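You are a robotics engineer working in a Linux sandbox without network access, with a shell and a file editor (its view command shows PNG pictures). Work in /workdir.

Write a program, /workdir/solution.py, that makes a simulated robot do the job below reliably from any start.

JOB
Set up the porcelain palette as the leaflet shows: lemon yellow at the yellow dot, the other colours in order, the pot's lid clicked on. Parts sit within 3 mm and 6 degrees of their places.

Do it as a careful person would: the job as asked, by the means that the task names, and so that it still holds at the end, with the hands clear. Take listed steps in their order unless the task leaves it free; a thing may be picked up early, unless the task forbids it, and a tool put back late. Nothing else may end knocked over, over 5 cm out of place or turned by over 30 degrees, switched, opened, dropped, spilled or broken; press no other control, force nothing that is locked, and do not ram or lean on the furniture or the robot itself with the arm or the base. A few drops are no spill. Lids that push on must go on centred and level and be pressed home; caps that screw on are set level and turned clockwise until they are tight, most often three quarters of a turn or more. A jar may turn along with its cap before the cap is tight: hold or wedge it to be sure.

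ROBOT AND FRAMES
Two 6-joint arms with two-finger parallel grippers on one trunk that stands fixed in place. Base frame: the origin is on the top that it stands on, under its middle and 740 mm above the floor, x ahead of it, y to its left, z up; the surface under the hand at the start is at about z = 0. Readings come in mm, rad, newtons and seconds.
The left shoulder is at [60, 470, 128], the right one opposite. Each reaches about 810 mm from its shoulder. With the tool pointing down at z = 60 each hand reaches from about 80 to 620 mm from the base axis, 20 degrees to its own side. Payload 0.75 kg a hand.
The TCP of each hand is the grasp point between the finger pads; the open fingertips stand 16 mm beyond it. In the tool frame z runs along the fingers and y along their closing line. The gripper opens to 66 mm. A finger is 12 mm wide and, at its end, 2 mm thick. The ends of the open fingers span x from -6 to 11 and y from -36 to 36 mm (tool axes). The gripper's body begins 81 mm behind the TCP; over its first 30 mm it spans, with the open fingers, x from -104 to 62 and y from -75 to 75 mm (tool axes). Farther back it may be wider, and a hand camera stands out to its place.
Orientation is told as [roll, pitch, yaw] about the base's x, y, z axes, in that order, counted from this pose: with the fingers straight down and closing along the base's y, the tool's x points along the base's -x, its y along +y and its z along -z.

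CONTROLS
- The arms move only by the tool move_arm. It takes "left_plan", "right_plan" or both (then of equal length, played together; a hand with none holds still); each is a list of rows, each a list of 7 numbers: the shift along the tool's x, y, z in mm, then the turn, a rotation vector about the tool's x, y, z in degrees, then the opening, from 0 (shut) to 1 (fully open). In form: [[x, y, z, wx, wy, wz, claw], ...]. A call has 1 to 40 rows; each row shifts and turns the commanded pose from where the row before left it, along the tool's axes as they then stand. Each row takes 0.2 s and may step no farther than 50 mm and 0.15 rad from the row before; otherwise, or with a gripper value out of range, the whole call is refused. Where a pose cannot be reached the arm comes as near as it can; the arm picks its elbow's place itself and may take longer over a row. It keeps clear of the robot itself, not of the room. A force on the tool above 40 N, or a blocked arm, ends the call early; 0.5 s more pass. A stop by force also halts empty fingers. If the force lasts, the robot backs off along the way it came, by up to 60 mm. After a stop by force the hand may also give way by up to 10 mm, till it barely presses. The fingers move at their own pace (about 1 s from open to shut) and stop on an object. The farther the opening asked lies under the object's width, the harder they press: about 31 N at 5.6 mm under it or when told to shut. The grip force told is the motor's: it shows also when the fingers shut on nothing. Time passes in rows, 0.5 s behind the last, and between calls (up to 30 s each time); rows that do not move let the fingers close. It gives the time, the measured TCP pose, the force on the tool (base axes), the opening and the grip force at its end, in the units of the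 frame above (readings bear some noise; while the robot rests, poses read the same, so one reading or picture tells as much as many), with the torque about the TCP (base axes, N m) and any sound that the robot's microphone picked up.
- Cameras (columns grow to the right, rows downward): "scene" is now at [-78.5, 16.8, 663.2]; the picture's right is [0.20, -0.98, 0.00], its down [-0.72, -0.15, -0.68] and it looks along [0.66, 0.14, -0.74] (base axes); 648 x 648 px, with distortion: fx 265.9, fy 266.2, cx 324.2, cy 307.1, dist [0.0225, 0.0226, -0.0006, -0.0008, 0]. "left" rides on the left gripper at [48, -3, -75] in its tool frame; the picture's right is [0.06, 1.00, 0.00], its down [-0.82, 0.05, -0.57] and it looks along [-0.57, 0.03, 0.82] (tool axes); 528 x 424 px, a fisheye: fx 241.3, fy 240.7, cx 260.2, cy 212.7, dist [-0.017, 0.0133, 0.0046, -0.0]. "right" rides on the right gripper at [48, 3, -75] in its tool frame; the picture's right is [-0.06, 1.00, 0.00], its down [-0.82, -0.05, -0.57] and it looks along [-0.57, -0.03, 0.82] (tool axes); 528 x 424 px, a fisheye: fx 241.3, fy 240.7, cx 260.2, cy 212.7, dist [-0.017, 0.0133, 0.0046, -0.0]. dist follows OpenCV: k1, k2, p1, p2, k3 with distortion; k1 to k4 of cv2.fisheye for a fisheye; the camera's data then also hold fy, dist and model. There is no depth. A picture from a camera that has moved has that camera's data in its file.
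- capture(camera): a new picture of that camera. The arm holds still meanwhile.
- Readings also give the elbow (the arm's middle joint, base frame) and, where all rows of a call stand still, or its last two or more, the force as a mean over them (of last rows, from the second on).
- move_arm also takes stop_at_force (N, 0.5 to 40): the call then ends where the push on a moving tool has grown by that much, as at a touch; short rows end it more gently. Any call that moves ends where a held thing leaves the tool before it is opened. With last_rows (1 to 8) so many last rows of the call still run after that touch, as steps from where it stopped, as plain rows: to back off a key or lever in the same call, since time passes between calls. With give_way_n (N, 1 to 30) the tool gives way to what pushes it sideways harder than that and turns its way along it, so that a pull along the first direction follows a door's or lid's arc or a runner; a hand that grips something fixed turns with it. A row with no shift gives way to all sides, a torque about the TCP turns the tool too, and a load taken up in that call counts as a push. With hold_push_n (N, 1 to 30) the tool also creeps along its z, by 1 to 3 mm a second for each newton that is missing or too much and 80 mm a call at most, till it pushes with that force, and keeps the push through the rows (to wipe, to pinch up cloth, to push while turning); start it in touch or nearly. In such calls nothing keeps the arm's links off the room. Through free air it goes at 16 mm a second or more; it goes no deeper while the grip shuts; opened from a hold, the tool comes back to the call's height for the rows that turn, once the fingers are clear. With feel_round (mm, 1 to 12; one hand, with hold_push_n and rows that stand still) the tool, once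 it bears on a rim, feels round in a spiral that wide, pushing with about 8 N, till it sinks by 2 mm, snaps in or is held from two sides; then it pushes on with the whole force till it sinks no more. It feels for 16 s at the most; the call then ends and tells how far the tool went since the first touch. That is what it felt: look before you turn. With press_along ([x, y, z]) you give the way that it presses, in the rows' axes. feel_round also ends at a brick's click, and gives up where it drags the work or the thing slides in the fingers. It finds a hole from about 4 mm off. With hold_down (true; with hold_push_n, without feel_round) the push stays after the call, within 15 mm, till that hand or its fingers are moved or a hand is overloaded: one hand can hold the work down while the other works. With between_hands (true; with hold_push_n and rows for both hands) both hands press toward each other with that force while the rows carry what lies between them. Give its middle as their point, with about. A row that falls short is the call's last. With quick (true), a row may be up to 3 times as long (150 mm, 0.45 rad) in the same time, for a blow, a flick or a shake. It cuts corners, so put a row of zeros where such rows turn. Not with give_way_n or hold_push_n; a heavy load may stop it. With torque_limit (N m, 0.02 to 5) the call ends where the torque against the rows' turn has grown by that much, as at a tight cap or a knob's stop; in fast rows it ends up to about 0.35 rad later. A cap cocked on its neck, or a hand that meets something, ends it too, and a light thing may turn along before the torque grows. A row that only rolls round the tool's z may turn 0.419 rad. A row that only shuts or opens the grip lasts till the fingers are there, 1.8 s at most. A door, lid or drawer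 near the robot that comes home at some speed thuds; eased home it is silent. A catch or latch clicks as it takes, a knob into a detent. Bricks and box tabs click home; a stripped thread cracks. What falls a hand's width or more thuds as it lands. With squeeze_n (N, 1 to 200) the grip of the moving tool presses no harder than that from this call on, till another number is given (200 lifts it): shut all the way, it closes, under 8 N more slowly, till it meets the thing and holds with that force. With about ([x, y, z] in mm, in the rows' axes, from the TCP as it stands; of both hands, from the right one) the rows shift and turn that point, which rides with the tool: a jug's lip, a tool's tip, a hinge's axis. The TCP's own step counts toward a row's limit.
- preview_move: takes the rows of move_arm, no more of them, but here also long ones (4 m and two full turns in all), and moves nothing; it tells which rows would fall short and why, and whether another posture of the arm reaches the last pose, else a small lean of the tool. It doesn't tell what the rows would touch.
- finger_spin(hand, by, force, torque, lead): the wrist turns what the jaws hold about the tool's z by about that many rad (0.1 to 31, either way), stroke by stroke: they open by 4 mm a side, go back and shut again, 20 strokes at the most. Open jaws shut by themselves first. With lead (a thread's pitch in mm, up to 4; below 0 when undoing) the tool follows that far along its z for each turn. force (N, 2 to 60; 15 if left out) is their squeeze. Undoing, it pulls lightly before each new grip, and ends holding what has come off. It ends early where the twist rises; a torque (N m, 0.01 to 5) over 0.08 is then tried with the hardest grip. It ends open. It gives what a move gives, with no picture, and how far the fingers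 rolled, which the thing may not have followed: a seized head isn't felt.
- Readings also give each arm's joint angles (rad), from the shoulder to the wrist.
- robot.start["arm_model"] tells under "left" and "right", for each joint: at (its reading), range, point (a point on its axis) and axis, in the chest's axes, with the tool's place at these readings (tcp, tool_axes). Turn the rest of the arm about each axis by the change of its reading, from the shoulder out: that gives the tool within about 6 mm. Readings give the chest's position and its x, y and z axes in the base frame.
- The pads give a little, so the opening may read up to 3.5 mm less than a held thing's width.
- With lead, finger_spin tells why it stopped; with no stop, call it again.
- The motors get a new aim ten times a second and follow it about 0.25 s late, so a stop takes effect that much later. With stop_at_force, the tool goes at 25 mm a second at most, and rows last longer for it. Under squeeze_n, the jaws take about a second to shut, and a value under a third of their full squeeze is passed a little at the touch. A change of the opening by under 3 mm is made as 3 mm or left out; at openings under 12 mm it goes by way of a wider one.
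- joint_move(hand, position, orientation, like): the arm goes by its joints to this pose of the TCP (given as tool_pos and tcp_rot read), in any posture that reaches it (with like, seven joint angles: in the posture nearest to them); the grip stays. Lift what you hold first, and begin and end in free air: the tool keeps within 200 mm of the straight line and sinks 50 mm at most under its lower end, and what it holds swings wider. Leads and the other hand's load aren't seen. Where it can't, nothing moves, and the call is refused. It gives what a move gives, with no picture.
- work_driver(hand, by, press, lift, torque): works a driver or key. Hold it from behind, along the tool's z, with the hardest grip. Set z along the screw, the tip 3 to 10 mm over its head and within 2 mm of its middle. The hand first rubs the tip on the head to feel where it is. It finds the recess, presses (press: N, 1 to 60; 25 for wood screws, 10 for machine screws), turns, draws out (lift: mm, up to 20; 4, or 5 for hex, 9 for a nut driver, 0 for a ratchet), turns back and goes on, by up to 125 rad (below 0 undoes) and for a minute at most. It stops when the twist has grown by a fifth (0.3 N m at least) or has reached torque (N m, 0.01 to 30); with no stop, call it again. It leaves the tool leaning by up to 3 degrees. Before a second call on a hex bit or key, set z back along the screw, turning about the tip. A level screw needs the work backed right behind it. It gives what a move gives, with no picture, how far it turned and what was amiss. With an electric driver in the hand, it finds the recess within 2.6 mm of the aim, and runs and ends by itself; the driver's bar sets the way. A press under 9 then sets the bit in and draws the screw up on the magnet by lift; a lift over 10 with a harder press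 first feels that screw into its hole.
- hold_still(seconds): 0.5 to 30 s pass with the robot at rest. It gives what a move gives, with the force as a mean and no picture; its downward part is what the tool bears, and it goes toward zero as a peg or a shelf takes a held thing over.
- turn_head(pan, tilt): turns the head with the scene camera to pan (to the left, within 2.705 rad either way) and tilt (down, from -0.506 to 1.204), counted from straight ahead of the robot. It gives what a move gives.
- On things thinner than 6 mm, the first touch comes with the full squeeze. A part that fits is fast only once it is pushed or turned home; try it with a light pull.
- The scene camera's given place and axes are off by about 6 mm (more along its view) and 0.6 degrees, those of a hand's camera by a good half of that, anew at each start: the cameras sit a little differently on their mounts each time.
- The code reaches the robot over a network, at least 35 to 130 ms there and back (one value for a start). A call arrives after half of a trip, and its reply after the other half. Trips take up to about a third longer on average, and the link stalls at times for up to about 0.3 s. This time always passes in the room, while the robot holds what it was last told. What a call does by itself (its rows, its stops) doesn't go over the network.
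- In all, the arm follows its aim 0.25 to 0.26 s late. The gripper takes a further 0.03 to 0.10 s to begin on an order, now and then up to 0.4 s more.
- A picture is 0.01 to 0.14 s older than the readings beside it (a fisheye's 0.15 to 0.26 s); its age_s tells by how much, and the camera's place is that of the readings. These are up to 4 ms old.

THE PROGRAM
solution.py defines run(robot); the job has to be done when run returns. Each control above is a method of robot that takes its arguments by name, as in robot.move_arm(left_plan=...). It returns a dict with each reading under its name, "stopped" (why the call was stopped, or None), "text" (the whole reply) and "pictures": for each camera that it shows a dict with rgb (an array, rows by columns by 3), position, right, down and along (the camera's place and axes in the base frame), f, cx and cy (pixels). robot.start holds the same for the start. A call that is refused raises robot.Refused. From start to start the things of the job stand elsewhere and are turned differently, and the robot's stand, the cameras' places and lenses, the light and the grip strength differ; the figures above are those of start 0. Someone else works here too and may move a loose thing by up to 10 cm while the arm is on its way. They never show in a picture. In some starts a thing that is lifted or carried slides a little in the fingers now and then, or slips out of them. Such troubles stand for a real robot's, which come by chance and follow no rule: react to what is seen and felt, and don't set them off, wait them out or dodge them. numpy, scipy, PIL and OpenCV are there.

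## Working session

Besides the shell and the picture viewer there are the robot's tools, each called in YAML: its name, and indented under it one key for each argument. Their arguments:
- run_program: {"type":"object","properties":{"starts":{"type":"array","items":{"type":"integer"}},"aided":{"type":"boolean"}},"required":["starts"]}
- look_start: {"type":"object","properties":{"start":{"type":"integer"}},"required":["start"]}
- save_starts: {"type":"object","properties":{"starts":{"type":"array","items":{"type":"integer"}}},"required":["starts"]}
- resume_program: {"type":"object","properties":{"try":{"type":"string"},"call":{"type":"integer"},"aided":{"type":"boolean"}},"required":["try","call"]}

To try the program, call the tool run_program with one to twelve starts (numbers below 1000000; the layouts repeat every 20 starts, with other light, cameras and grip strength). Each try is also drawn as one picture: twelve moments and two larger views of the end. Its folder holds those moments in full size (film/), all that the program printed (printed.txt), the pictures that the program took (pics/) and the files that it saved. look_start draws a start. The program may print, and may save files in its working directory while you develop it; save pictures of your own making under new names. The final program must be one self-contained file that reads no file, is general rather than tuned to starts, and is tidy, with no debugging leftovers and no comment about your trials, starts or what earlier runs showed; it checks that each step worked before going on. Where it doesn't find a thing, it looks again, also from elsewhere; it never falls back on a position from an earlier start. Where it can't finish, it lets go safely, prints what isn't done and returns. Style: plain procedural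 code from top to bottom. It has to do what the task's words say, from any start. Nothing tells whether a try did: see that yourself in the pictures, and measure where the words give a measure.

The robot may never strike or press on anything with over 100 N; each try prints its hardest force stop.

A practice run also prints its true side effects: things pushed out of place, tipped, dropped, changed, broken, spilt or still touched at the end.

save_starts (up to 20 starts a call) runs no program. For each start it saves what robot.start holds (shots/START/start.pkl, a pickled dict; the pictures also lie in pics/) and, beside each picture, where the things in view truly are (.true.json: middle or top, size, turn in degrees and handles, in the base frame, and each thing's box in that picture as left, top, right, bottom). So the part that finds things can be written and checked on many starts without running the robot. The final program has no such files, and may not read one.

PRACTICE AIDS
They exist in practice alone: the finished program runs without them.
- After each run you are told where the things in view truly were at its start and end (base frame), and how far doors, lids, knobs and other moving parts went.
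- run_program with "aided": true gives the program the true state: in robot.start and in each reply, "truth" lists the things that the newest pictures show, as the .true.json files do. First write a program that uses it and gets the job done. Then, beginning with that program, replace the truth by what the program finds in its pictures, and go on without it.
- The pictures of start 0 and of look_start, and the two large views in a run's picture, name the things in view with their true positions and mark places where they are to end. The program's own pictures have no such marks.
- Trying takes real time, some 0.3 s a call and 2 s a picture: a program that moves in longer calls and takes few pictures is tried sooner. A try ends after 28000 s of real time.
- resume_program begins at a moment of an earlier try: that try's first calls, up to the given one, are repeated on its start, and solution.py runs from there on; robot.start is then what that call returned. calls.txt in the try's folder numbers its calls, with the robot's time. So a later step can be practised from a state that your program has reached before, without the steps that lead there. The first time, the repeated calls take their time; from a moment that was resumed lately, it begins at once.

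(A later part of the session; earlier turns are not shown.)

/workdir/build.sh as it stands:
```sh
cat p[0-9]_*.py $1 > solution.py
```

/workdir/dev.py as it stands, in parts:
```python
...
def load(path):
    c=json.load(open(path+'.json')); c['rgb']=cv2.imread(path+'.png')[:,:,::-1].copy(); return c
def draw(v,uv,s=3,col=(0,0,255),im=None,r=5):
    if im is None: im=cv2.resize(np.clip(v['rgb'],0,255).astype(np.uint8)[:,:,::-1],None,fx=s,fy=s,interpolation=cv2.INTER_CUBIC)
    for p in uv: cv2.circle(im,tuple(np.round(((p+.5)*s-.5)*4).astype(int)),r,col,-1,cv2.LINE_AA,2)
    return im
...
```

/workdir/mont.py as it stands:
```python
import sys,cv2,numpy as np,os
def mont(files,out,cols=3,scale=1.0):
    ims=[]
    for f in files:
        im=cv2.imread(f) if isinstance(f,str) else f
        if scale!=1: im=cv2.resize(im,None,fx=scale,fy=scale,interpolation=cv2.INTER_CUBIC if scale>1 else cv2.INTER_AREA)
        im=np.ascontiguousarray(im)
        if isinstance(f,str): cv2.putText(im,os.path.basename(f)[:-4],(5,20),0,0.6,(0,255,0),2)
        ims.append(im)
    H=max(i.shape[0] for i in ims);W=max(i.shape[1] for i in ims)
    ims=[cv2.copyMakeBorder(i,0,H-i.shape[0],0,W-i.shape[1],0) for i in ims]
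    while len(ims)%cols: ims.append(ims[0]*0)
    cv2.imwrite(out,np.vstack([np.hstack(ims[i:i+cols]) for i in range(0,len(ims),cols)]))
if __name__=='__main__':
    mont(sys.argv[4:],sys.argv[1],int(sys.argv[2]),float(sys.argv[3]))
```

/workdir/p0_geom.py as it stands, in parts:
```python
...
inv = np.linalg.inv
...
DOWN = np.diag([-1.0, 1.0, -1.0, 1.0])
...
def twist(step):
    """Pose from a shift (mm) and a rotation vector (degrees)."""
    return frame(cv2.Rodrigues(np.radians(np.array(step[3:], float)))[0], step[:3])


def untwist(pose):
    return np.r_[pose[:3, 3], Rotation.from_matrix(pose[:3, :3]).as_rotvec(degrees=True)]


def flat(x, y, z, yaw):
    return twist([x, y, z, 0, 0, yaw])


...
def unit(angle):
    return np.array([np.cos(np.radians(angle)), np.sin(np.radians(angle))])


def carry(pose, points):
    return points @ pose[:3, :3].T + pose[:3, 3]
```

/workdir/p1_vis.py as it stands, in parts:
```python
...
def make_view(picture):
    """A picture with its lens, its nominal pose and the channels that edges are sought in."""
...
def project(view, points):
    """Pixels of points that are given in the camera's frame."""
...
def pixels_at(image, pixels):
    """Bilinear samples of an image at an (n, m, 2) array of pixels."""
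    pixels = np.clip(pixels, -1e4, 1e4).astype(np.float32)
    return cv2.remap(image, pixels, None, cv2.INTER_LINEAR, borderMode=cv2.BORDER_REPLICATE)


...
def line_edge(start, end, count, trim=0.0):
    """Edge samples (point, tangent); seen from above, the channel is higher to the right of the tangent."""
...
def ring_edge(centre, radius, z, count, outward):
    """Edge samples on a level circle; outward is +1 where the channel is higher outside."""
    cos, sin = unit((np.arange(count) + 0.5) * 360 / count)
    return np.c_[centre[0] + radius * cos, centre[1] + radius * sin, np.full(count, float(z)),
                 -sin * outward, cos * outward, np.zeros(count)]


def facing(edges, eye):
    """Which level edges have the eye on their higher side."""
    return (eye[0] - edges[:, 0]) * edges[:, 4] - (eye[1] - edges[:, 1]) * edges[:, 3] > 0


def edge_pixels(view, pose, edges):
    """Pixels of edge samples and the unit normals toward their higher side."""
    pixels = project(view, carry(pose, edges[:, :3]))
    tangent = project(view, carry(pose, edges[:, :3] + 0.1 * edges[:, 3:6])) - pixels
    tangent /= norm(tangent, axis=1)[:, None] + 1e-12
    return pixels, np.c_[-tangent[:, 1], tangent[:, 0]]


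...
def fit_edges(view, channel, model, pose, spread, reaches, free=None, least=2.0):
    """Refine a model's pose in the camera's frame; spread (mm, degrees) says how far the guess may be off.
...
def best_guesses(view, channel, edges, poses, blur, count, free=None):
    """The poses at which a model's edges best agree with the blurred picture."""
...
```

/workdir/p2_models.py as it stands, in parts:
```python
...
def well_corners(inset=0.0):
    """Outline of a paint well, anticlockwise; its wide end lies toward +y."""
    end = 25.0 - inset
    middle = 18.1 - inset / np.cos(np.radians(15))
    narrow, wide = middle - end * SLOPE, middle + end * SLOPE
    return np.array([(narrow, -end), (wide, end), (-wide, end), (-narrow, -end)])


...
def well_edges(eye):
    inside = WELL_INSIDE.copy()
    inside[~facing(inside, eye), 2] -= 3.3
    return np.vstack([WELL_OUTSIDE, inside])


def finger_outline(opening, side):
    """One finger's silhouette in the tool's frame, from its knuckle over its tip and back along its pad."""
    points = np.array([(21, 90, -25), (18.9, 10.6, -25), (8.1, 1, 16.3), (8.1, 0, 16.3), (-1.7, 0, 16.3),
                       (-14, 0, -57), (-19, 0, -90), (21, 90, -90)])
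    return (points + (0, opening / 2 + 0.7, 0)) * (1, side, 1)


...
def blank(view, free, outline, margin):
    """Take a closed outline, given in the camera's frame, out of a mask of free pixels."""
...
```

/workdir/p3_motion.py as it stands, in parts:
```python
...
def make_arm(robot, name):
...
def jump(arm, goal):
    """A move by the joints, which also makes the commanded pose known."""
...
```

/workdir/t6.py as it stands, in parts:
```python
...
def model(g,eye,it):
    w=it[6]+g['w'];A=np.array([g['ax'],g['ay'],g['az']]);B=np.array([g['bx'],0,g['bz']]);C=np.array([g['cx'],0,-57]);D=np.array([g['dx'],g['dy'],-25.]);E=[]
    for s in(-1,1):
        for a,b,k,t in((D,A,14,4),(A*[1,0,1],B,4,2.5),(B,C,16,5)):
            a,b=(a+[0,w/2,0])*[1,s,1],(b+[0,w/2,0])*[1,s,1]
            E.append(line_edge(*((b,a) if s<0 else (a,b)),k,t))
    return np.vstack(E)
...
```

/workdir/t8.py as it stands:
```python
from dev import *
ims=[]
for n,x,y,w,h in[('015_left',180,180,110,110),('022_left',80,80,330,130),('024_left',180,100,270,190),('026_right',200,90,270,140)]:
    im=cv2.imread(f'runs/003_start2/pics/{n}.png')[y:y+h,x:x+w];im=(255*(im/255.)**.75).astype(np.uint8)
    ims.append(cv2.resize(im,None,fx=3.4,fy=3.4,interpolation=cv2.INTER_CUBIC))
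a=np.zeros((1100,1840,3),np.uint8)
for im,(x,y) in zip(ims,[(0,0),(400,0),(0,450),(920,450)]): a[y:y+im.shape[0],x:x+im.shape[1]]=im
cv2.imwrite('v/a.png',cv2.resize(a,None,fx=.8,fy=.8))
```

run_program:
  starts: [0]

```text
start 0: the program ran to its end; ended at 8 s after 10 calls; force stops 0; side effects: none; picture: runs/009_start0/film.png
truly, at the start (base frame, mm): porcelain palette middle [329.0, 70.0, 7.0], turned -90.0 degrees; lemon yellow paint well middle [308.0, 392.0, 14.0], turned -95.0 degrees; ochre paint well middle [242.0, -307.0, 14.0], turned -90.0 degrees; orange paint well middle [220.0, 473.0, 14.0], turned -85.0 degrees; scarlet paint well middle [330.0, -307.0, 14.0], turned 85.0 degrees; rose paint well middle [221.0, 309.0, 14.0], turned -90.0 degrees; violet paint well middle [242.0, -143.0, 14.0], turned -85.0 degrees; ultramarine paint well middle [330.0, -143.0, 14.0], turned 85.0 degrees; turquoise paint well middle [309.0, 310.0, 14.0], turned 90.0 degrees; sap green paint well middle [220.0, 391.0, 14.0], turned 95.0 degrees; burnt sienna paint well middle [242.0, -225.0, 14.0], turned 85.0 degrees; slate grey paint well middle [308.0, 474.0, 14.0], turned 90.0 degrees; lamp black paint well middle [330.0, -225.0, 14.0], turned -85.0 degrees; small mixing cup middle [396.0, 474.0, 14.0], turned -90.0 degrees; small mixing cup middle [397.0, 310.0, 14.0], turned -90.0 degrees; small mixing cup middle [418.0, -143.0, 14.0], turned -90.0 degrees
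truly, at the end (base frame, mm): porcelain palette middle [329.0, 70.0, 7.0], turned -90.0 degrees; lemon yellow paint well middle [308.0, 392.0, 14.0], turned -95.0 degrees; ochre paint well middle [242.0, -307.0, 14.0], turned -90.0 degrees; orange paint well middle [220.0, 473.0, 14.0], turned -85.0 degrees; scarlet paint well middle [330.0, -307.0, 14.0], turned 85.0 degrees; rose paint well middle [221.0, 309.0, 14.0], turned -90.0 degrees; violet paint well middle [242.0, -143.0, 14.0], turned -85.0 degrees; ultramarine paint well middle [330.0, -143.0, 14.0], turned 85.0 degrees; turquoise paint well middle [309.0, 310.0, 14.0], turned 90.0 degrees; sap green paint well middle [220.0, 391.0, 14.0], turned 95.0 degrees; burnt sienna paint well middle [242.0, -225.0, 14.0], turned 85.0 degrees; slate grey paint well middle [308.0, 474.0, 14.0], turned 90.0 degrees; lamp black paint well middle [330.0, -225.0, 14.0], turned -85.0 degrees; small mixing cup middle [396.0, 474.0, 14.0], turned -90.0 degrees; small mixing cup middle [397.0, 310.0, 14.0], turned -90.0 degrees; small mixing cup middle [418.0, -143.0, 14.0], turned -90.0 degrees
e base axes)"}
90 0 {'stopped': None, 'text': "left hand would fall short: row 4, 5 (row 4: the arm would meet the robot's body; short by 21.0 mm and 0.0 rad; no clear posture reaches the last pose from here; it does with the tool turned by [0.0, 0.262, 0.0] rad about the base axes)", 'left hand would fall short': "row 4, 5 (row 4: the arm would meet the robot's body; short by 21.0 mm and 0.0 rad; no clear posture reaches the last pose from here; it does with the tool turned by [0.0, 0.262, 0.0] rad about the base axes)"}
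90 -20 {'stopped': None, 'text': "left hand would fall short: row 4, 5 (row 4: the arm would meet the robot's body; short by 22.0 mm and 0.0 rad; no clear posture reaches the last pose from here; it does with the tool turned by [0.0, 0.244, 0.087] rad about the base axes)", 'left hand would fall short': "row 4, 5 (row 4: the arm would meet the robot's body; short by 22.0 mm and 0.0 rad; no clear posture reaches the last pose from here; it does with the tool turned by [0.0, 0.244, 0.087] rad about the base axes)"}
90 20 {'stopped': None, 'text': "left hand would fall short: row 3, 4, 5 (row 3: the arm would meet the robot's body; short by 7.0 mm and 0.0 rad; no clear posture reaches the last pose from here; it does with the tool turned by [0.0, 0.244, -0.087] rad about the base axes)", 'left hand would fall short': "row 3, 4, 5 (row 3: the arm would meet the robot's body; short by 7.0 mm and 0.0 rad; no clear posture reaches the last pose from here; it does with the tool turned by [0.0, 0.244, -0.087] rad about the base axes)"}
time_s: 7.5
left_tool_pos: [219.1, 470.2, 70.0]
left_tcp_rot: [0.0, 0.0, -1.571]
left_wrist_force: [0.0, -0.4, 5.1]
left_ft_torque: [-0.05, 0.3, 0.02]
left_grip_width: 66.0
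left_grip_force: 0.0
left_joint angles: [-0.002, -0.538, 0.0, 2.618, -0.002, 1.061, -1.571]
left_elbow: [-42.1, 470.0, 415.8]
left hand out of reach, approached as far as the arm can: row 4 (row 4: the arm would meet the robot's body; short by 13.0 mm and 0.0 rad)
right_tool_pos: [298.1, -190.0, 260.0]
right_tcp_rot: [-0.012, 0.007, 0.004]
right_wrist_force: [1.3, 0.8, 1.0]
right_ft_torque: [-0.02, 0.13, 0.03]
right_grip_width: 66.0
right_grip_force: 0.0
right_joint angles: [0.867, 0.042, 0.0, 1.412, -0.002, 1.7, 0.862]
right_elbow: [107.0, -415.1, 425.1]
left joints allow a turn about the tool's z of: [1.396, -4.538]
chest position: [-0.1, 0.2, 128.0]
chest axes: [[1.0, 0.0, 0.0], [0.0, 1.0, 0.0], [0.0, 0.0, 1.0]]
head pan, tilt: [0.202, 0.829]
```

```bash
cd /workdir && cat > t9.py <<'E'
from dev import *
for s in range(20):
    T=json.load(open(glob.glob(f'shots/{s}/pics/*scene.true.json')[0]))['things']
    p=T[0]; out=[]
    for t in T[1:]:
        x,y=t['centre'][:2]; sy=470*np.sign(y); r=np.hypot(x-60,y-sy)
        if r<205: out.append(f"{t['name'][:6]} r{r:.0f} h{np.degrees(np.arctan2(y-sy,x-60)):.0f} yaw{t['yaw']:.0f}")
    print(s,p['centre'][:2],p['yaw'],len(T),out)
E
python3 t9.py
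cat > exp.py <<'E'
def run(robot):
    np.set_printoptions(precision=2,suppress=True,linewidth=160)
    arm=make_arm(robot,'left')
    jump(arm,flat(330,470,260,0)@DOWN)
    import re
    def ok(p):
        rows=[[*map(float,untwist(inv(arm['aim'])@p)),1.]]
        return 'short' not in robot.preview_move(left_plan=rows)['text']
    def least(f):
        lo,hi=100,228
        while hi-lo>2:
            m=(lo+hi)/2
            if ok(f(m)): hi=m
            else: lo=m
        return hi
    for z in (27,):
      for yaw in(0,30,60,75,90,105,120,150,170):
        print(z,yaw,[least(lambda r:flat(60+r,470,z,yaw)@DOWN@twist([0,0,0,0,t,0])) for t in(-30,-15,0,15,30)])
    print('lean',[least(lambda r:flat(60+r,470,27,0)@twist([0,0,0,0,t,0])@flat(0,0,0,90)@DOWN) for t in(3,6,9,12,15)])
    print('z',[least(lambda r:flat(60+r,470,z,90)@DOWN) for z in(20,35,45,55,70,100,130)])
    print('head',[least(lambda r:flat(60,470,0,h)@flat(r,0,27,90)@DOWN) for h in(-60,-40,-20,20,40)])
E
sh build.sh exp.py
```

```text
0 [329.0, 70.0] -90.0 16 ['orange r160 h1 yaw-85', 'sap gr r178 h-26 yaw95']
1 [323.0, -117.0] -95.0 16 ['ochre  r198 h-13 yaw-85', 'burnt  r189 h11 yaw90']
2 [351.0, -7.0] -93.0 16 ['ochre  r193 h19 yaw-90', 'orange r183 h-19 yaw-95']
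3 [342.0, 82.0] -85.0 16 ['orange r173 h2 yaw-87', 'sap gr r187 h-24 yaw93']
4 [331.0, -127.0] -90.0 16 ['ochre  r199 h-13 yaw-88', 'burnt  r195 h11 yaw87']
5 [344.0, -28.0] -93.0 16 ['ochre  r195 h18 yaw-89', 'orange r193 h-37 yaw-82']
6 [352.0, 76.0] -85.0 16 ['orange r164 h-2 yaw-87', 'sap gr r183 h-29 yaw93']
7 [351.0, 80.0] -95.0 16 ['orange r185 h2 yaw-90', 'sap gr r193 h-23 yaw90']
8 [347.0, 67.0] -89.0 16 ['orange r168 h-2 yaw-88', 'sap gr r187 h-28 yaw92']
9 [333.0, 65.0] -91.0 16 ['orange r190 h2 yaw-93', 'sap gr r194 h-23 yaw87']
10 [329.0, 92.0] -92.0 16 ['orange r191 h4 yaw-87', 'sap gr r199 h-20 yaw93']
11 [328.0, 35.0] -96.0 16 ['orange r174 h-17 yaw-85']
12 [338.0, -16.0] -93.0 16 ['ochre  r195 h18 yaw-87', 'orange r195 h-29 yaw-77']
13 [334.0, 14.0] -92.0 16 ['orange r174 h-22 yaw-83']
14 [330.0, 74.0] -88.0 16 ['orange r176 h1 yaw-91', 'sap gr r185 h-25 yaw89']
15 [349.0, 79.0] -85.0 16 ['orange r167 h2 yaw-85', 'sap gr r184 h-25 yaw95']
16 [300.0, 88.0] -84.0 16 ['orange r171 h1 yaw-82', 'sap gr r192 h-24 yaw98']
17 [306.0, -130.0] -85.0 16 ['ochre  r199 h-13 yaw-89', 'burnt  r196 h11 yaw86']
18 [333.0, 71.0] -93.0 16 ['orange r185 h6 yaw-87', 'sap gr r192 h-19 yaw93']
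19 [331.0, 42.0] -91.0 16 ['orange r176 h-18 yaw-81']
```

run_program:
  starts: [0]

```text
start 0: the program ran to its end; ended at 42 s after 373 calls; force stops 0; side effects: none; picture: runs/010_start0/film.png
truly, at the start (base frame, mm): porcelain palette middle [329.0, 70.0, 7.0], turned -90.0 degrees; lemon yellow paint well middle [308.0, 392.0, 14.0], turned -95.0 degrees; ochre paint well middle [242.0, -307.0, 14.0], turned -90.0 degrees; orange paint well middle [220.0, 473.0, 14.0], turned -85.0 degrees; scarlet paint well middle [330.0, -307.0, 14.0], turned 85.0 degrees; rose paint well middle [221.0, 309.0, 14.0], turned -90.0 degrees; violet paint well middle [242.0, -143.0, 14.0], turned -85.0 degrees; ultramarine paint well middle [330.0, -143.0, 14.0], turned 85.0 degrees; turquoise paint well middle [309.0, 310.0, 14.0], turned 90.0 degrees; sap green paint well middle [220.0, 391.0, 14.0], turned 95.0 degrees; burnt sienna paint well middle [242.0, -225.0, 14.0], turned 85.0 degrees; slate grey paint well middle [308.0, 474.0, 14.0], turned 90.0 degrees; lamp black paint well middle [330.0, -225.0, 14.0], turned -85.0 degrees; small mixing cup middle [396.0, 474.0, 14.0], turned -90.0 degrees; small mixing cup middle [397.0, 310.0, 14.0], turned -90.0 degrees; small mixing cup middle [418.0, -143.0, 14.0], turned -90.0 degrees
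truly, at the end (base frame, mm): porcelain palette middle [329.0, 70.0, 7.0], turned -90.0 degrees; lemon yellow paint well middle [308.0, 392.0, 14.0], turned -95.0 degrees; ochre paint well middle [242.0, -307.0, 14.0], turned -90.0 degrees; orange paint well middle [220.0, 473.0, 14.0], turned -85.0 degrees; scarlet paint well middle [330.0, -307.0, 14.0], turned 85.0 degrees; rose paint well middle [221.0, 309.0, 14.0], turned -90.0 degrees; violet paint well middle [242.0, -143.0, 14.0], turned -85.0 degrees; ultramarine paint well middle [330.0, -143.0, 14.0], turned 85.0 degrees; turquoise paint well middle [309.0, 310.0, 14.0], turned 90.0 degrees; sap green paint well middle [220.0, 391.0, 14.0], turned 95.0 degrees; burnt sienna paint well middle [242.0, -225.0, 14.0], turned 85.0 degrees; slate grey paint well middle [308.0, 474.0, 14.0], turned 90.0 degrees; lamp black paint well middle [330.0, -225.0, 14.0], turned -85.0 degrees; small mixing cup middle [396.0, 474.0, 14.0], turned -90.0 degrees; small mixing cup middle [397.0, 310.0, 14.0], turned -90.0 degrees; small mixing cup middle [418.0, -143.0, 14.0], turned -90.0 degrees
27 0 [204.0, 178.0, 138.0, 124.0, 120.0]
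27 30 [192.0, 174.0, 164.0, 150.0, 140.0]
27 60 [194.0, 176.0, 174.0, 170.0, 162.0]
27 75 [194.0, 178.0, 172.0, 168.0, 168.0]
27 90 [170.0, 170.0, 170.0, 170.0, 180.0]
27 105 [164.0, 166.0, 174.0, 178.0, 196.0]
27 120 [160.0, 166.0, 170.0, 180.0, 200.0]
27 150 [138.0, 148.0, 162.0, 174.0, 228]
27 170 [124.0, 128.0, 144.0, 196.0, 228]
lean [168.0, 164.0, 162.0, 160.0, 156.0]
z [170.0, 170.0, 168.0, 164.0, 158.0, 142.0, 102.0]
head [174.0, 178.0, 176.0, 178.0, 178.0]
```

```bash
cd /workdir && python3 t8.py
```

```text
(no output)
```

View /workdir/v/a.png

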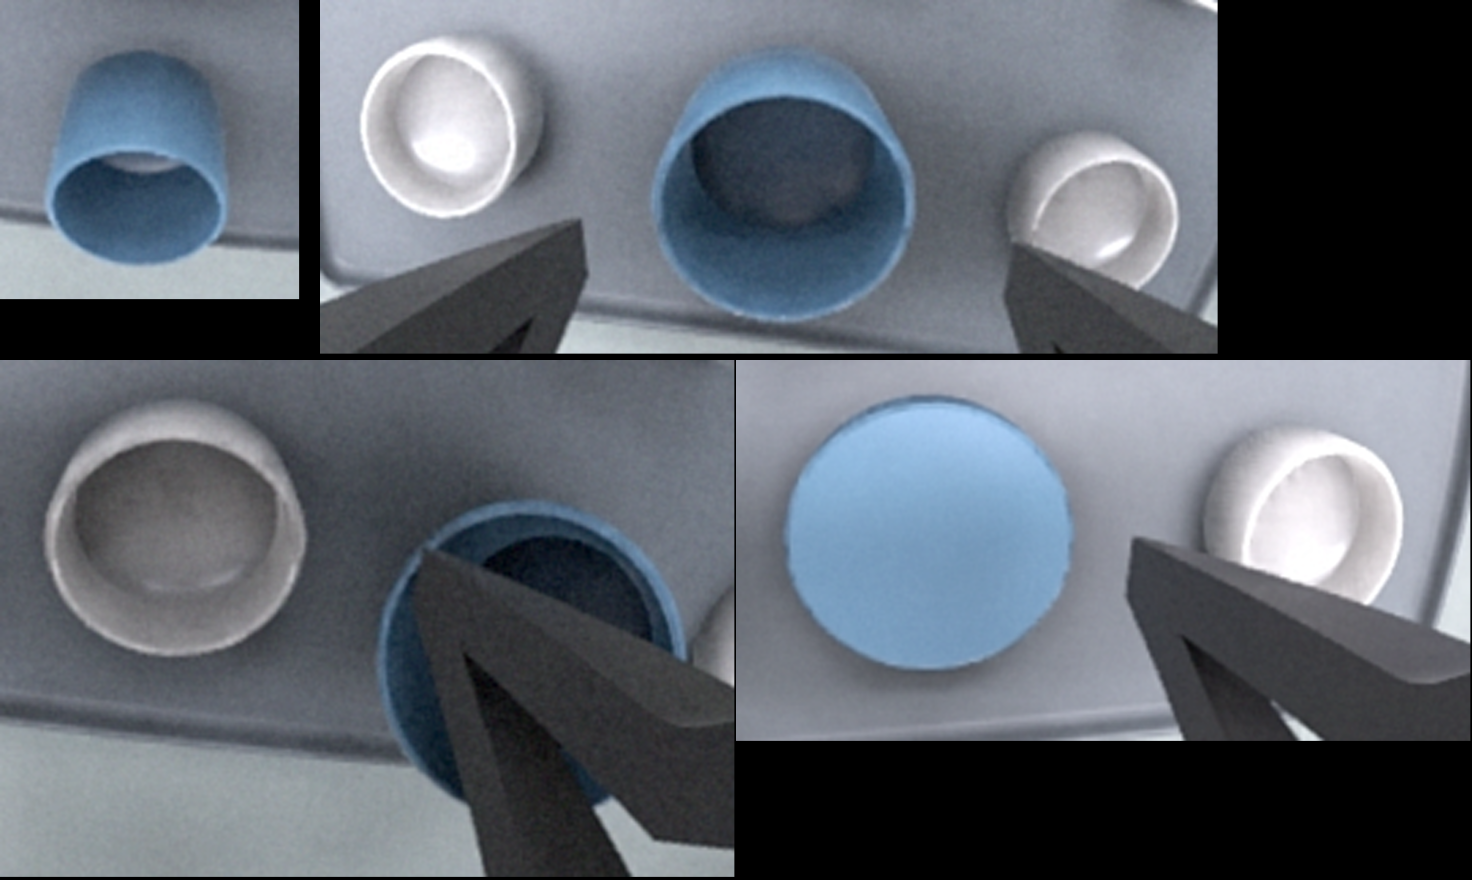

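```bash
cd /workdir && cat > t9.py <<'E'
from dev import *
L=pickle.load(open('runs/008_start0/log.pkl','rb'))
base=load('runs/008_start0/pics/160_left')
def view_of(l):
    v=make_view(base); v['rgb']=l[5].astype(np.float32); v['pose']=l[2]@l[3]
    for side in(-1,1): v['free']=blank(v,v['free'],carry(inv(l[3]),finger_outline(l[4],side)),4)
    return v
def locate(v,ch,model,T,span,spread,blur,step=1.5,yaws=(-4,0,4),free=None,thin=1):
    r=np.arange(-span,span+.1,step)
    G=best_guesses(v,ch,model(inv(T)[:3,3])[::thin],[T@flat(a,b,0,c) for a in r for b in r for c in yaws],blur,5,free)
    return max((fit_edges(v,ch,model,p,spread,(7,5,4,3,2,2),free) for p in G),key=lambda f:f[1])
def hull(v,free,T,pts,m):
    uv=project(v,carry(T,pts)).astype(np.float32); h=cv2.convexHull(np.rint(uv).astype(np.int32))
    c=np.zeros(free.shape,np.uint8);cv2.fillPoly(c,[h],1);cv2.polylines(c,[h],True,1,2*m+1);return free&(c==0)
box=np.vstack([np.c_[well_corners(),[z]*4] for z in(0,20)])
seat=lambda k,r=75.8,z=8.8:flat(*(unit(180-30*k)*r),z,90-30*k)
out=[]
for i,ks in [(7,[0]),(8,[0]),(9,[0]),(13,[0]),(14,[0]),(16,[0]),(19,[0]),(27,[0,4]),(28,[0,4]),(29,[0,4]),(37,[0,4,10]),(38,[0,4,10]),(39,[0,4,10])]:
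    v=view_of(L[i]);ch=v['rgb'][...,0].copy()
    T,n,m=locate(v,ch,palette_edges,inv(v['pose'])@flat(329,70,0,0),15,[5,5,5,4,4,4],2,thin=3)
    free=v['free']
    for k in ks: free=hull(v,free,T@seat(k),box,4)
    T,n,m=fit_edges(v,ch,palette_edges,T,[5,5,5,4,4,4],(3,2,2),free)
    s=''
    for k in ks:
        W,a,b=fit_edges(v,v['rgb'].min(2).copy(),well_edges,T@seat(k),[3]*6,(4,3,2,2))
        s+=f' | {k} {untwist(inv(T@seat(k))@W).round(1)} {a}/{b}'
    print(i,n,m,s);out.append((v,T,ks,free))
pickle.dump(out,open('seated.pkl','wb'))
ims=[]
for v,T,ks,free in (out[1],out[8],out[11]):
    W=T@seat(ks[-1]);uv,_=edge_pixels(v,W,well_edges(inv(W)[:3,3]));c=uv.mean(0).astype(int)
    im=draw(v,uv,4,r=4);ims.append(im[(c[1]-70)*4:(c[1]+70)*4,(c[0]-75)*4:(c[0]+75)*4])
mont(ims,'v/a.png',3)
E
python3 t9.py
```

```text
7 276 334  | 0 [-0.   0.1 -0.3  0.7 -1.  -0.4] 58/79
8 312 368  | 0 [-0.1  0.3 -0.1  1.  -0.7 -0.4] 65/85
9 393 441  | 0 [ 0.3  0.2  1.   0.5 -1.2 -0.3] 72/85
13 259 301  | 0 [-0.3 -0.4 -0.8 -0.6 -1.2 -0.3] 30/31
14 189 235  | 0 [-0.5 -0.1 -0.6 -0.3 -0.6  0.1] 21/22
16 158 206  | 0 [-0.4  0.   0.3 -0.2  0.   0.3] 14/14
19 399 472  | 0 [-0.4 -0.3 -1.1 -0.1 -1.2  0.1] 25/25
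27 216 256  | 0 [ 0.  0. -0.  0. -0. -0.] 0/1 | 4 [ 0.  -0.  -0.2  0.6  0.4  0.1] 76/85
28 247 284  | 0 [ 0.  0. -0. -0.  0. -0.] 0/1 | 4 [-0.2 -0.   0.   0.7  0.6  0. ] 77/85
29 327 367  | 0 [ 0.  -0.4  0.2  0.2  0.1 -0.5] 23/23 | 4 [-0.5  0.   0.7  0.7  0.9  0. ] 73/85
37 264 338  | 0 [-0.5 -0.4 -0.2 -0.8  0.8 -0.4] 36/36 | 4 [ 0.3 -0.3 -0.1  0.5 -0.  -0.1] 13/13 | 10 [-0.2  0.5  0.4 -0.1  0.5 -0.2] 66/85
38 302 363  | 0 [-0.5 -0.4 -0.2 -0.6  0.7 -0.2] 44/45 | 4 [ 0.3 -0.5  0.3  0.6 -0.5  0.2] 34/37 | 10 [ 0.7  1.1  1.5  1.5 -1.5 -0.9] 77/85
39 360 414  | 0 [-0.5 -0.5 -0.6 -0.3  1.   0.2] 50/50 | 4 [ 0.4 -0.5  0.3  0.6 -0.8 -0.2] 62/78 | 10 [ 0.4  0.8  1.5  0.4 -0.6 -0.2] 78/85
```

View /workdir/v/a.png

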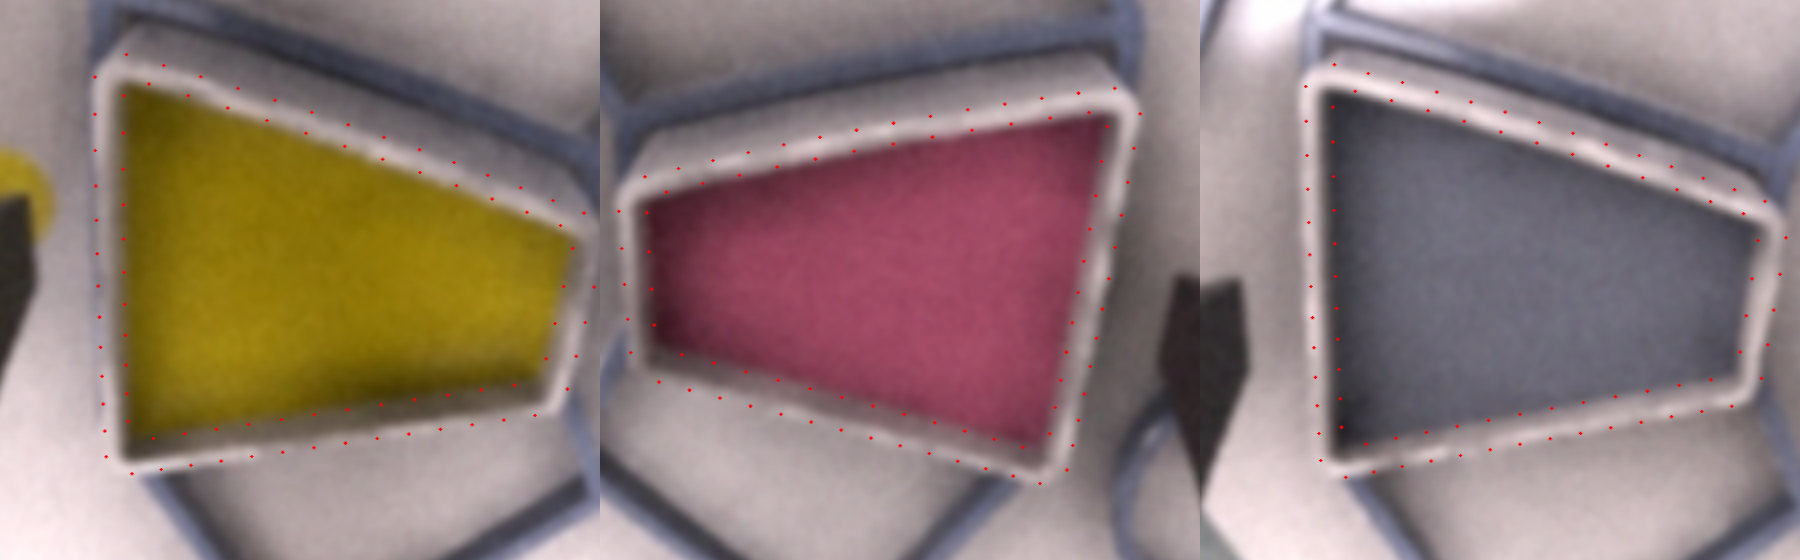

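```bash
cd /workdir && cat >> dev.py <<'E'
def locate0(v,ch,model,T,span,spread,blur,step=1.5,yaws=(-4,0,4),free=None,thin=1):
    r=np.arange(-span,span+.1,step)
    G=best_guesses(v,ch,model(inv(T)[:3,3])[::thin],[T@flat(a,b,0,c) for a in r for b in r for c in yaws],blur,5,free)
    return max((fit_edges(v,ch,model,p,spread,(7,5,4,3,2,2),free) for p in G),key=lambda f:f[1])
def view_of(l,base):
    v=make_view(base); v['rgb']=l[5].astype(np.float32); v['pose']=l[2]@l[3]
    for side in(-1,1): v['free']=blank(v,v['free'],carry(inv(l[3]),finger_outline(l[4],side)),4)
    return v
def crop(v,uv,s=3,half=80,r=4):
    c=np.clip(uv.mean(0).astype(int),half,(v['rgb'].shape[1]-half,v['rgb'].shape[0]-half))
    return draw(v,uv,s,r=r)[(c[1]-half)*s:(c[1]+half)*s,(c[0]-half)*s:(c[0]+half)*s]
E
cat > t10.py <<'E'
from dev import *
def round_edges(radius,height,wall,eye,foot=None):
    top=ring_edge((0,0),radius,height,48,-1); low=ring_edge((0,0),foot or radius,0,48,-1)
    near=~facing(top,eye)
    edges=[top[~near],low[near]]
    if wall: edges.append(ring_edge((0,0),radius-wall,height,48,1)[near])
    d=np.hypot(*eye[:2])
    if d>radius+10:
        for side in(-1,1):
            p=radius*unit(np.degrees(np.arctan2(eye[1],eye[0])+side*np.arccos(radius/d)))
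            edges.append(line_edge(*[[*p,height],[*p,0]][::side],int(height/5),2))
    return np.vstack(edges)
L=pickle.load(open('runs/008_start0/log.pkl','rb'))
bl=load('runs/008_start0/pics/160_left');br=load('runs/008_start0/pics/172_right')
blue=lambda v:(v['rgb'][...,2]-.7*v['rgb'][...,0]).copy()
white=lambda v:v['rgb'].min(2).copy()
ims=[];items={'pot':[],'lid':[],'cup':[]}
def do(kind,v,p,dims,ch,span=24):
    f=lambda e:round_edges(*dims,e)
    T,n,m=locate0(v,ch,f,inv(v['pose'])@flat(*p,4,0),span,[6,6,6,3,3,1],2.5,2,(0,))
    print(kind,(v['pose']@T)[:3,3],(v['pose']@T)[:2,2]*57,n,m)
    ims.append(crop(v,edge_pixels(v,T,f(inv(T)[:3,3]))[0],2,95));items[kind].append([v,ch,T,v['free'],[10,10,10,1,1,1],T])
v=view_of(L[40],bl);do('pot',v,(396,392),(25,48,2),blue(v));do('cup',v,(396,474),(22,20,2),white(v));do('cup',v,(397,310),(22,20,2),white(v))
for i in(41,42,43,44):
    v=view_of(L[i],br);do('lid',v,(418,-225),(27,11,0),blue(v))
for i in(20,30,31):
    v=view_of(L[i],bl);do('pot',v,(396,392),(25,48,2),blue(v))
mont(ims,'v/a.png',4)
E
python3 t10.py
```

```text
pot [399.61 390.32  -1.77] [-1.75  0.24] 79 83
cup [397.85 475.69  -0.79] [-2.13 -1.04] 52 56
cup [402.28 306.06   1.88] [-2.35  0.08] 47 56
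lid [ 417.35 -226.09    7.98] [-0.16  0.33] 45 52
lid [ 417.38 -227.85    6.41] [-2.11 -0.24] 47 52
lid [ 415.5  -199.01    1.09] [-2.27  6.09] 44 52
lid [ 417.28 -227.6     5.71] [-2.21 -1.39] 42 52
pot [379.58 363.1    4.  ] [-0.03 -0.39] 1 25
pot [401.44 393.51   2.11] [-1.38 -0.21] 24 32
pot [407.84 381.18  -3.19] [-1.93  1.32] 30 38
```

View /workdir/v/a.png

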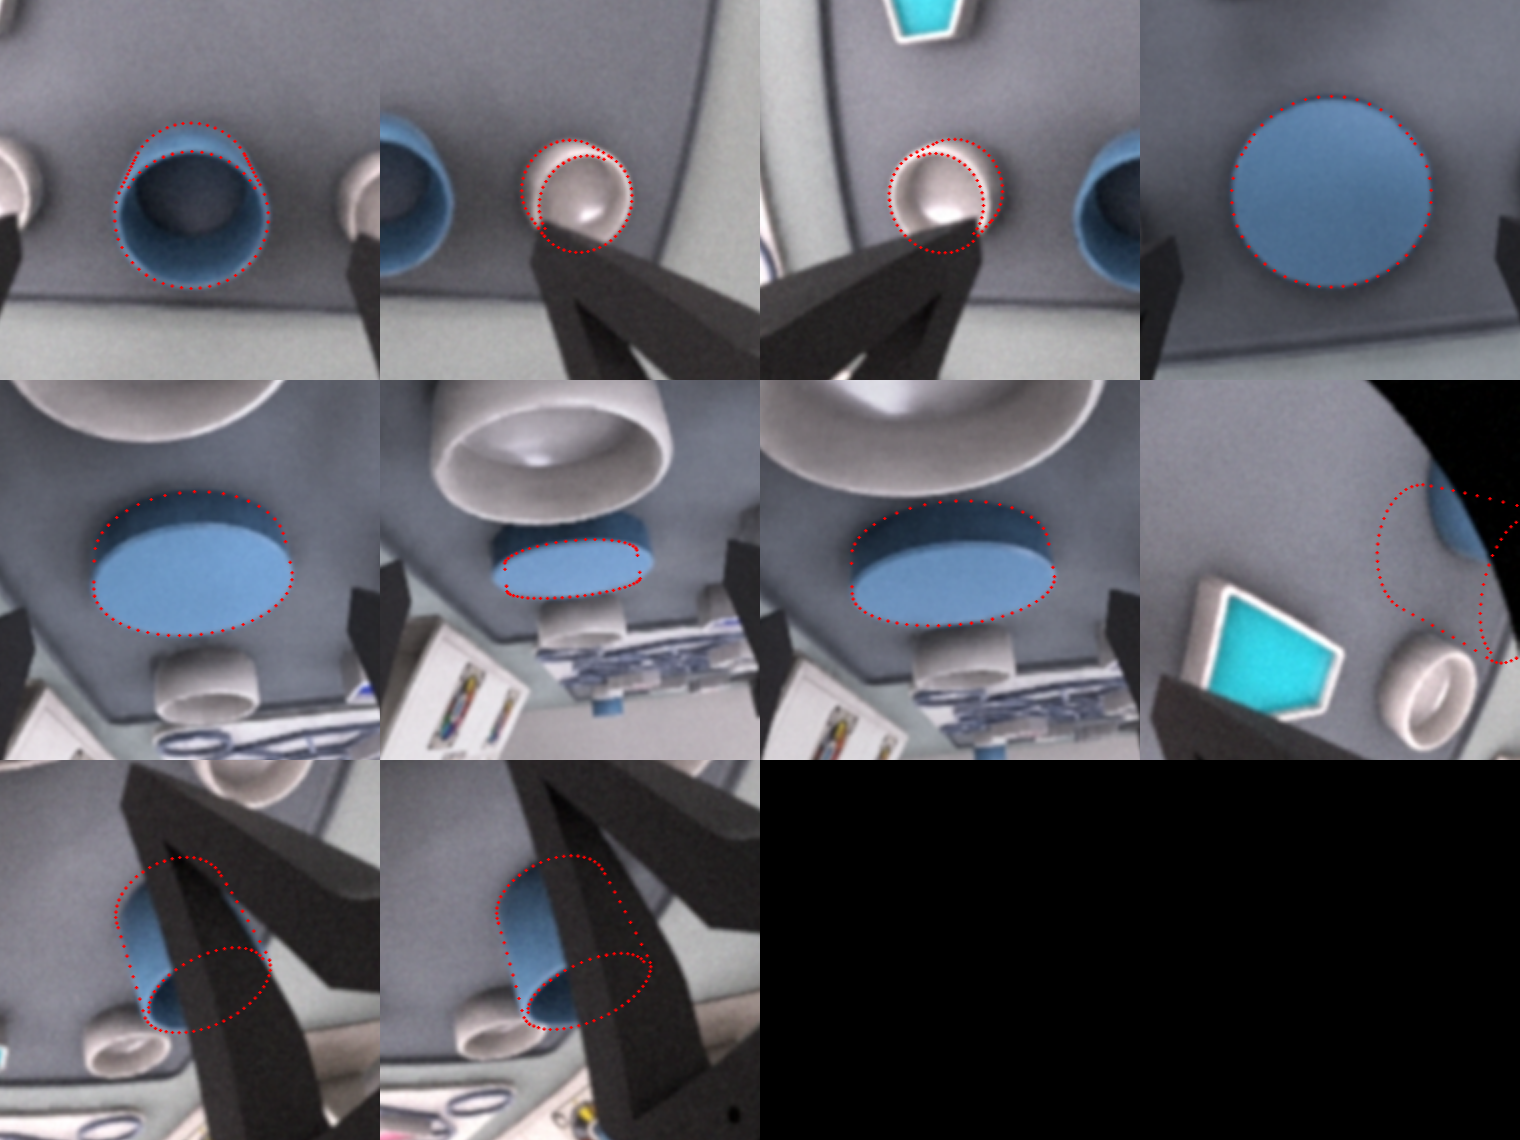

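save_starts:
  starts: [20,21,22,23,24,25,26,27,28,29,30,31,32,33,34,35,36,37,38,39]

```text
shots/20: start.pkl, pics/000_scene.true.json, pics/000_right.true.json, pics/000_left.true.json
shots/21: start.pkl, pics/000_scene.true.json, pics/000_right.true.json, pics/000_left.true.json
shots/22: start.pkl, pics/000_scene.true.json, pics/000_right.true.json, pics/000_left.true.json
shots/23: start.pkl, pics/000_scene.true.json, pics/000_right.true.json, pics/000_left.true.json
shots/24: start.pkl, pics/000_scene.true.json, pics/000_right.true.json, pics/000_left.true.json
shots/25: start.pkl, pics/000_scene.true.json, pics/000_right.true.json, pics/000_left.true.json
shots/26: start.pkl, pics/000_scene.true.json, pics/000_right.true.json, pics/000_left.true.json
shots/27: start.pkl, pics/000_scene.true.json, pics/000_right.true.json, pics/000_left.true.json
shots/28: start.pkl, pics/000_scene.true.json, pics/000_right.true.json, pics/000_left.true.json
shots/29: start.pkl, pics/000_scene.true.json, pics/000_right.true.json, pics/000_left.true.json
shots/30: start.pkl, pics/000_scene.true.json, pics/000_right.true.json, pics/000_left.true.json
shots/31: start.pkl, pics/000_scene.true.json, pics/000_right.true.json, pics/000_left.true.json
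shots/32: start.pkl, pics/000_scene.true.json, pics/000_right.true.json, pics/000_left.true.json
shots/33: start.pkl, pics/000_scene.true.json, pics/000_right.true.json, pics/000_left.true.json
shots/34: start.pkl, pics/000_scene.true.json, pics/000_right.true.json, pics/000_left.true.json
shots/35: start.pkl, pics/000_scene.true.json, pics/000_right.true.json, pics/000_left.true.json
shots/36: start.pkl, pics/000_scene.true.json, pics/000_right.true.json, pics/000_left.true.json
shots/37: start.pkl, pics/000_scene.true.json, pics/000_right.true.json, pics/000_left.true.json
shots/38: start.pkl, pics/000_scene.true.json, pics/000_right.true.json, pics/000_left.true.json
shots/39: start.pkl, pics/000_scene.true.json, pics/000_right.true.json, pics/000_left.true.json
```

```bash
cd /workdir && cat > t11.py <<'E'
from dev import *
def top_view(view,z,xs,ys):
    grid=np.stack(np.broadcast_arrays(xs[None,:],ys[:,None],z),-1)
    px=project(view,carry(inv(view['pose']),grid))
    return pixels_at(view['rgb'],px)
ims=[]
for s in(0,1,5,13,27,36):
    v=make_view(pickle.load(open(f'shots/{s}/start.pkl','rb'))['pictures']['scene'])
    t=top_view(v,22,np.arange(60,640,1.5),np.arange(-640,640,1.5))
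    ims.append(np.ascontiguousarray(t.transpose(1,0,2)[::-1,::-1,::-1]).clip(0,255).astype(np.uint8))
mont(ims,'v/a.png',2)
E
python3 t11.py
```

```text
(no output)
```

View /workdir/v/a.png

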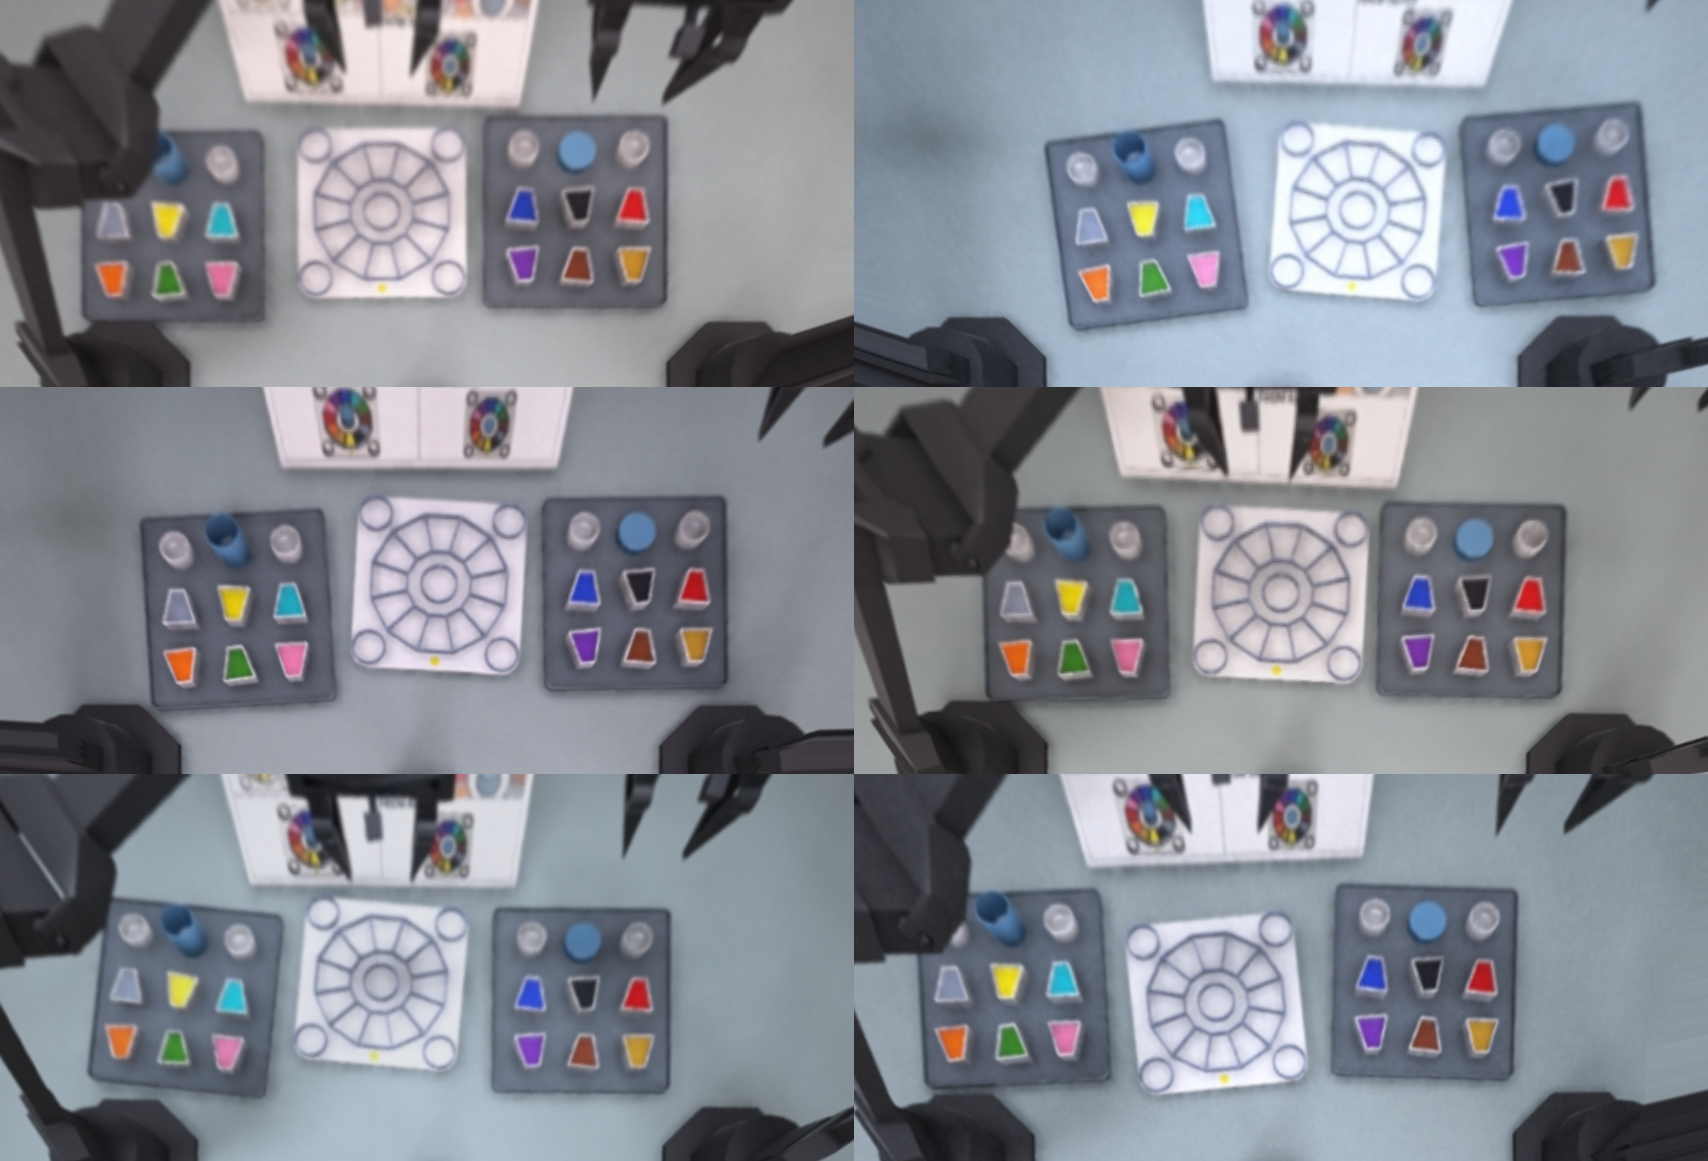

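```bash
cd /workdir && python3 - <<'E'
from dev import *
ims=[]
for s in(1,5,2,27):
    im=pickle.load(open(f'shots/{s}/start.pkl','rb'))['pictures']['scene']['rgb'][170:350,250:470,::-1]
    ims.append(cv2.resize(im,None,fx=4,fy=4,interpolation=cv2.INTER_CUBIC))
mont(ims,'v/a.png',2)
E
```

```text
(no output)
```

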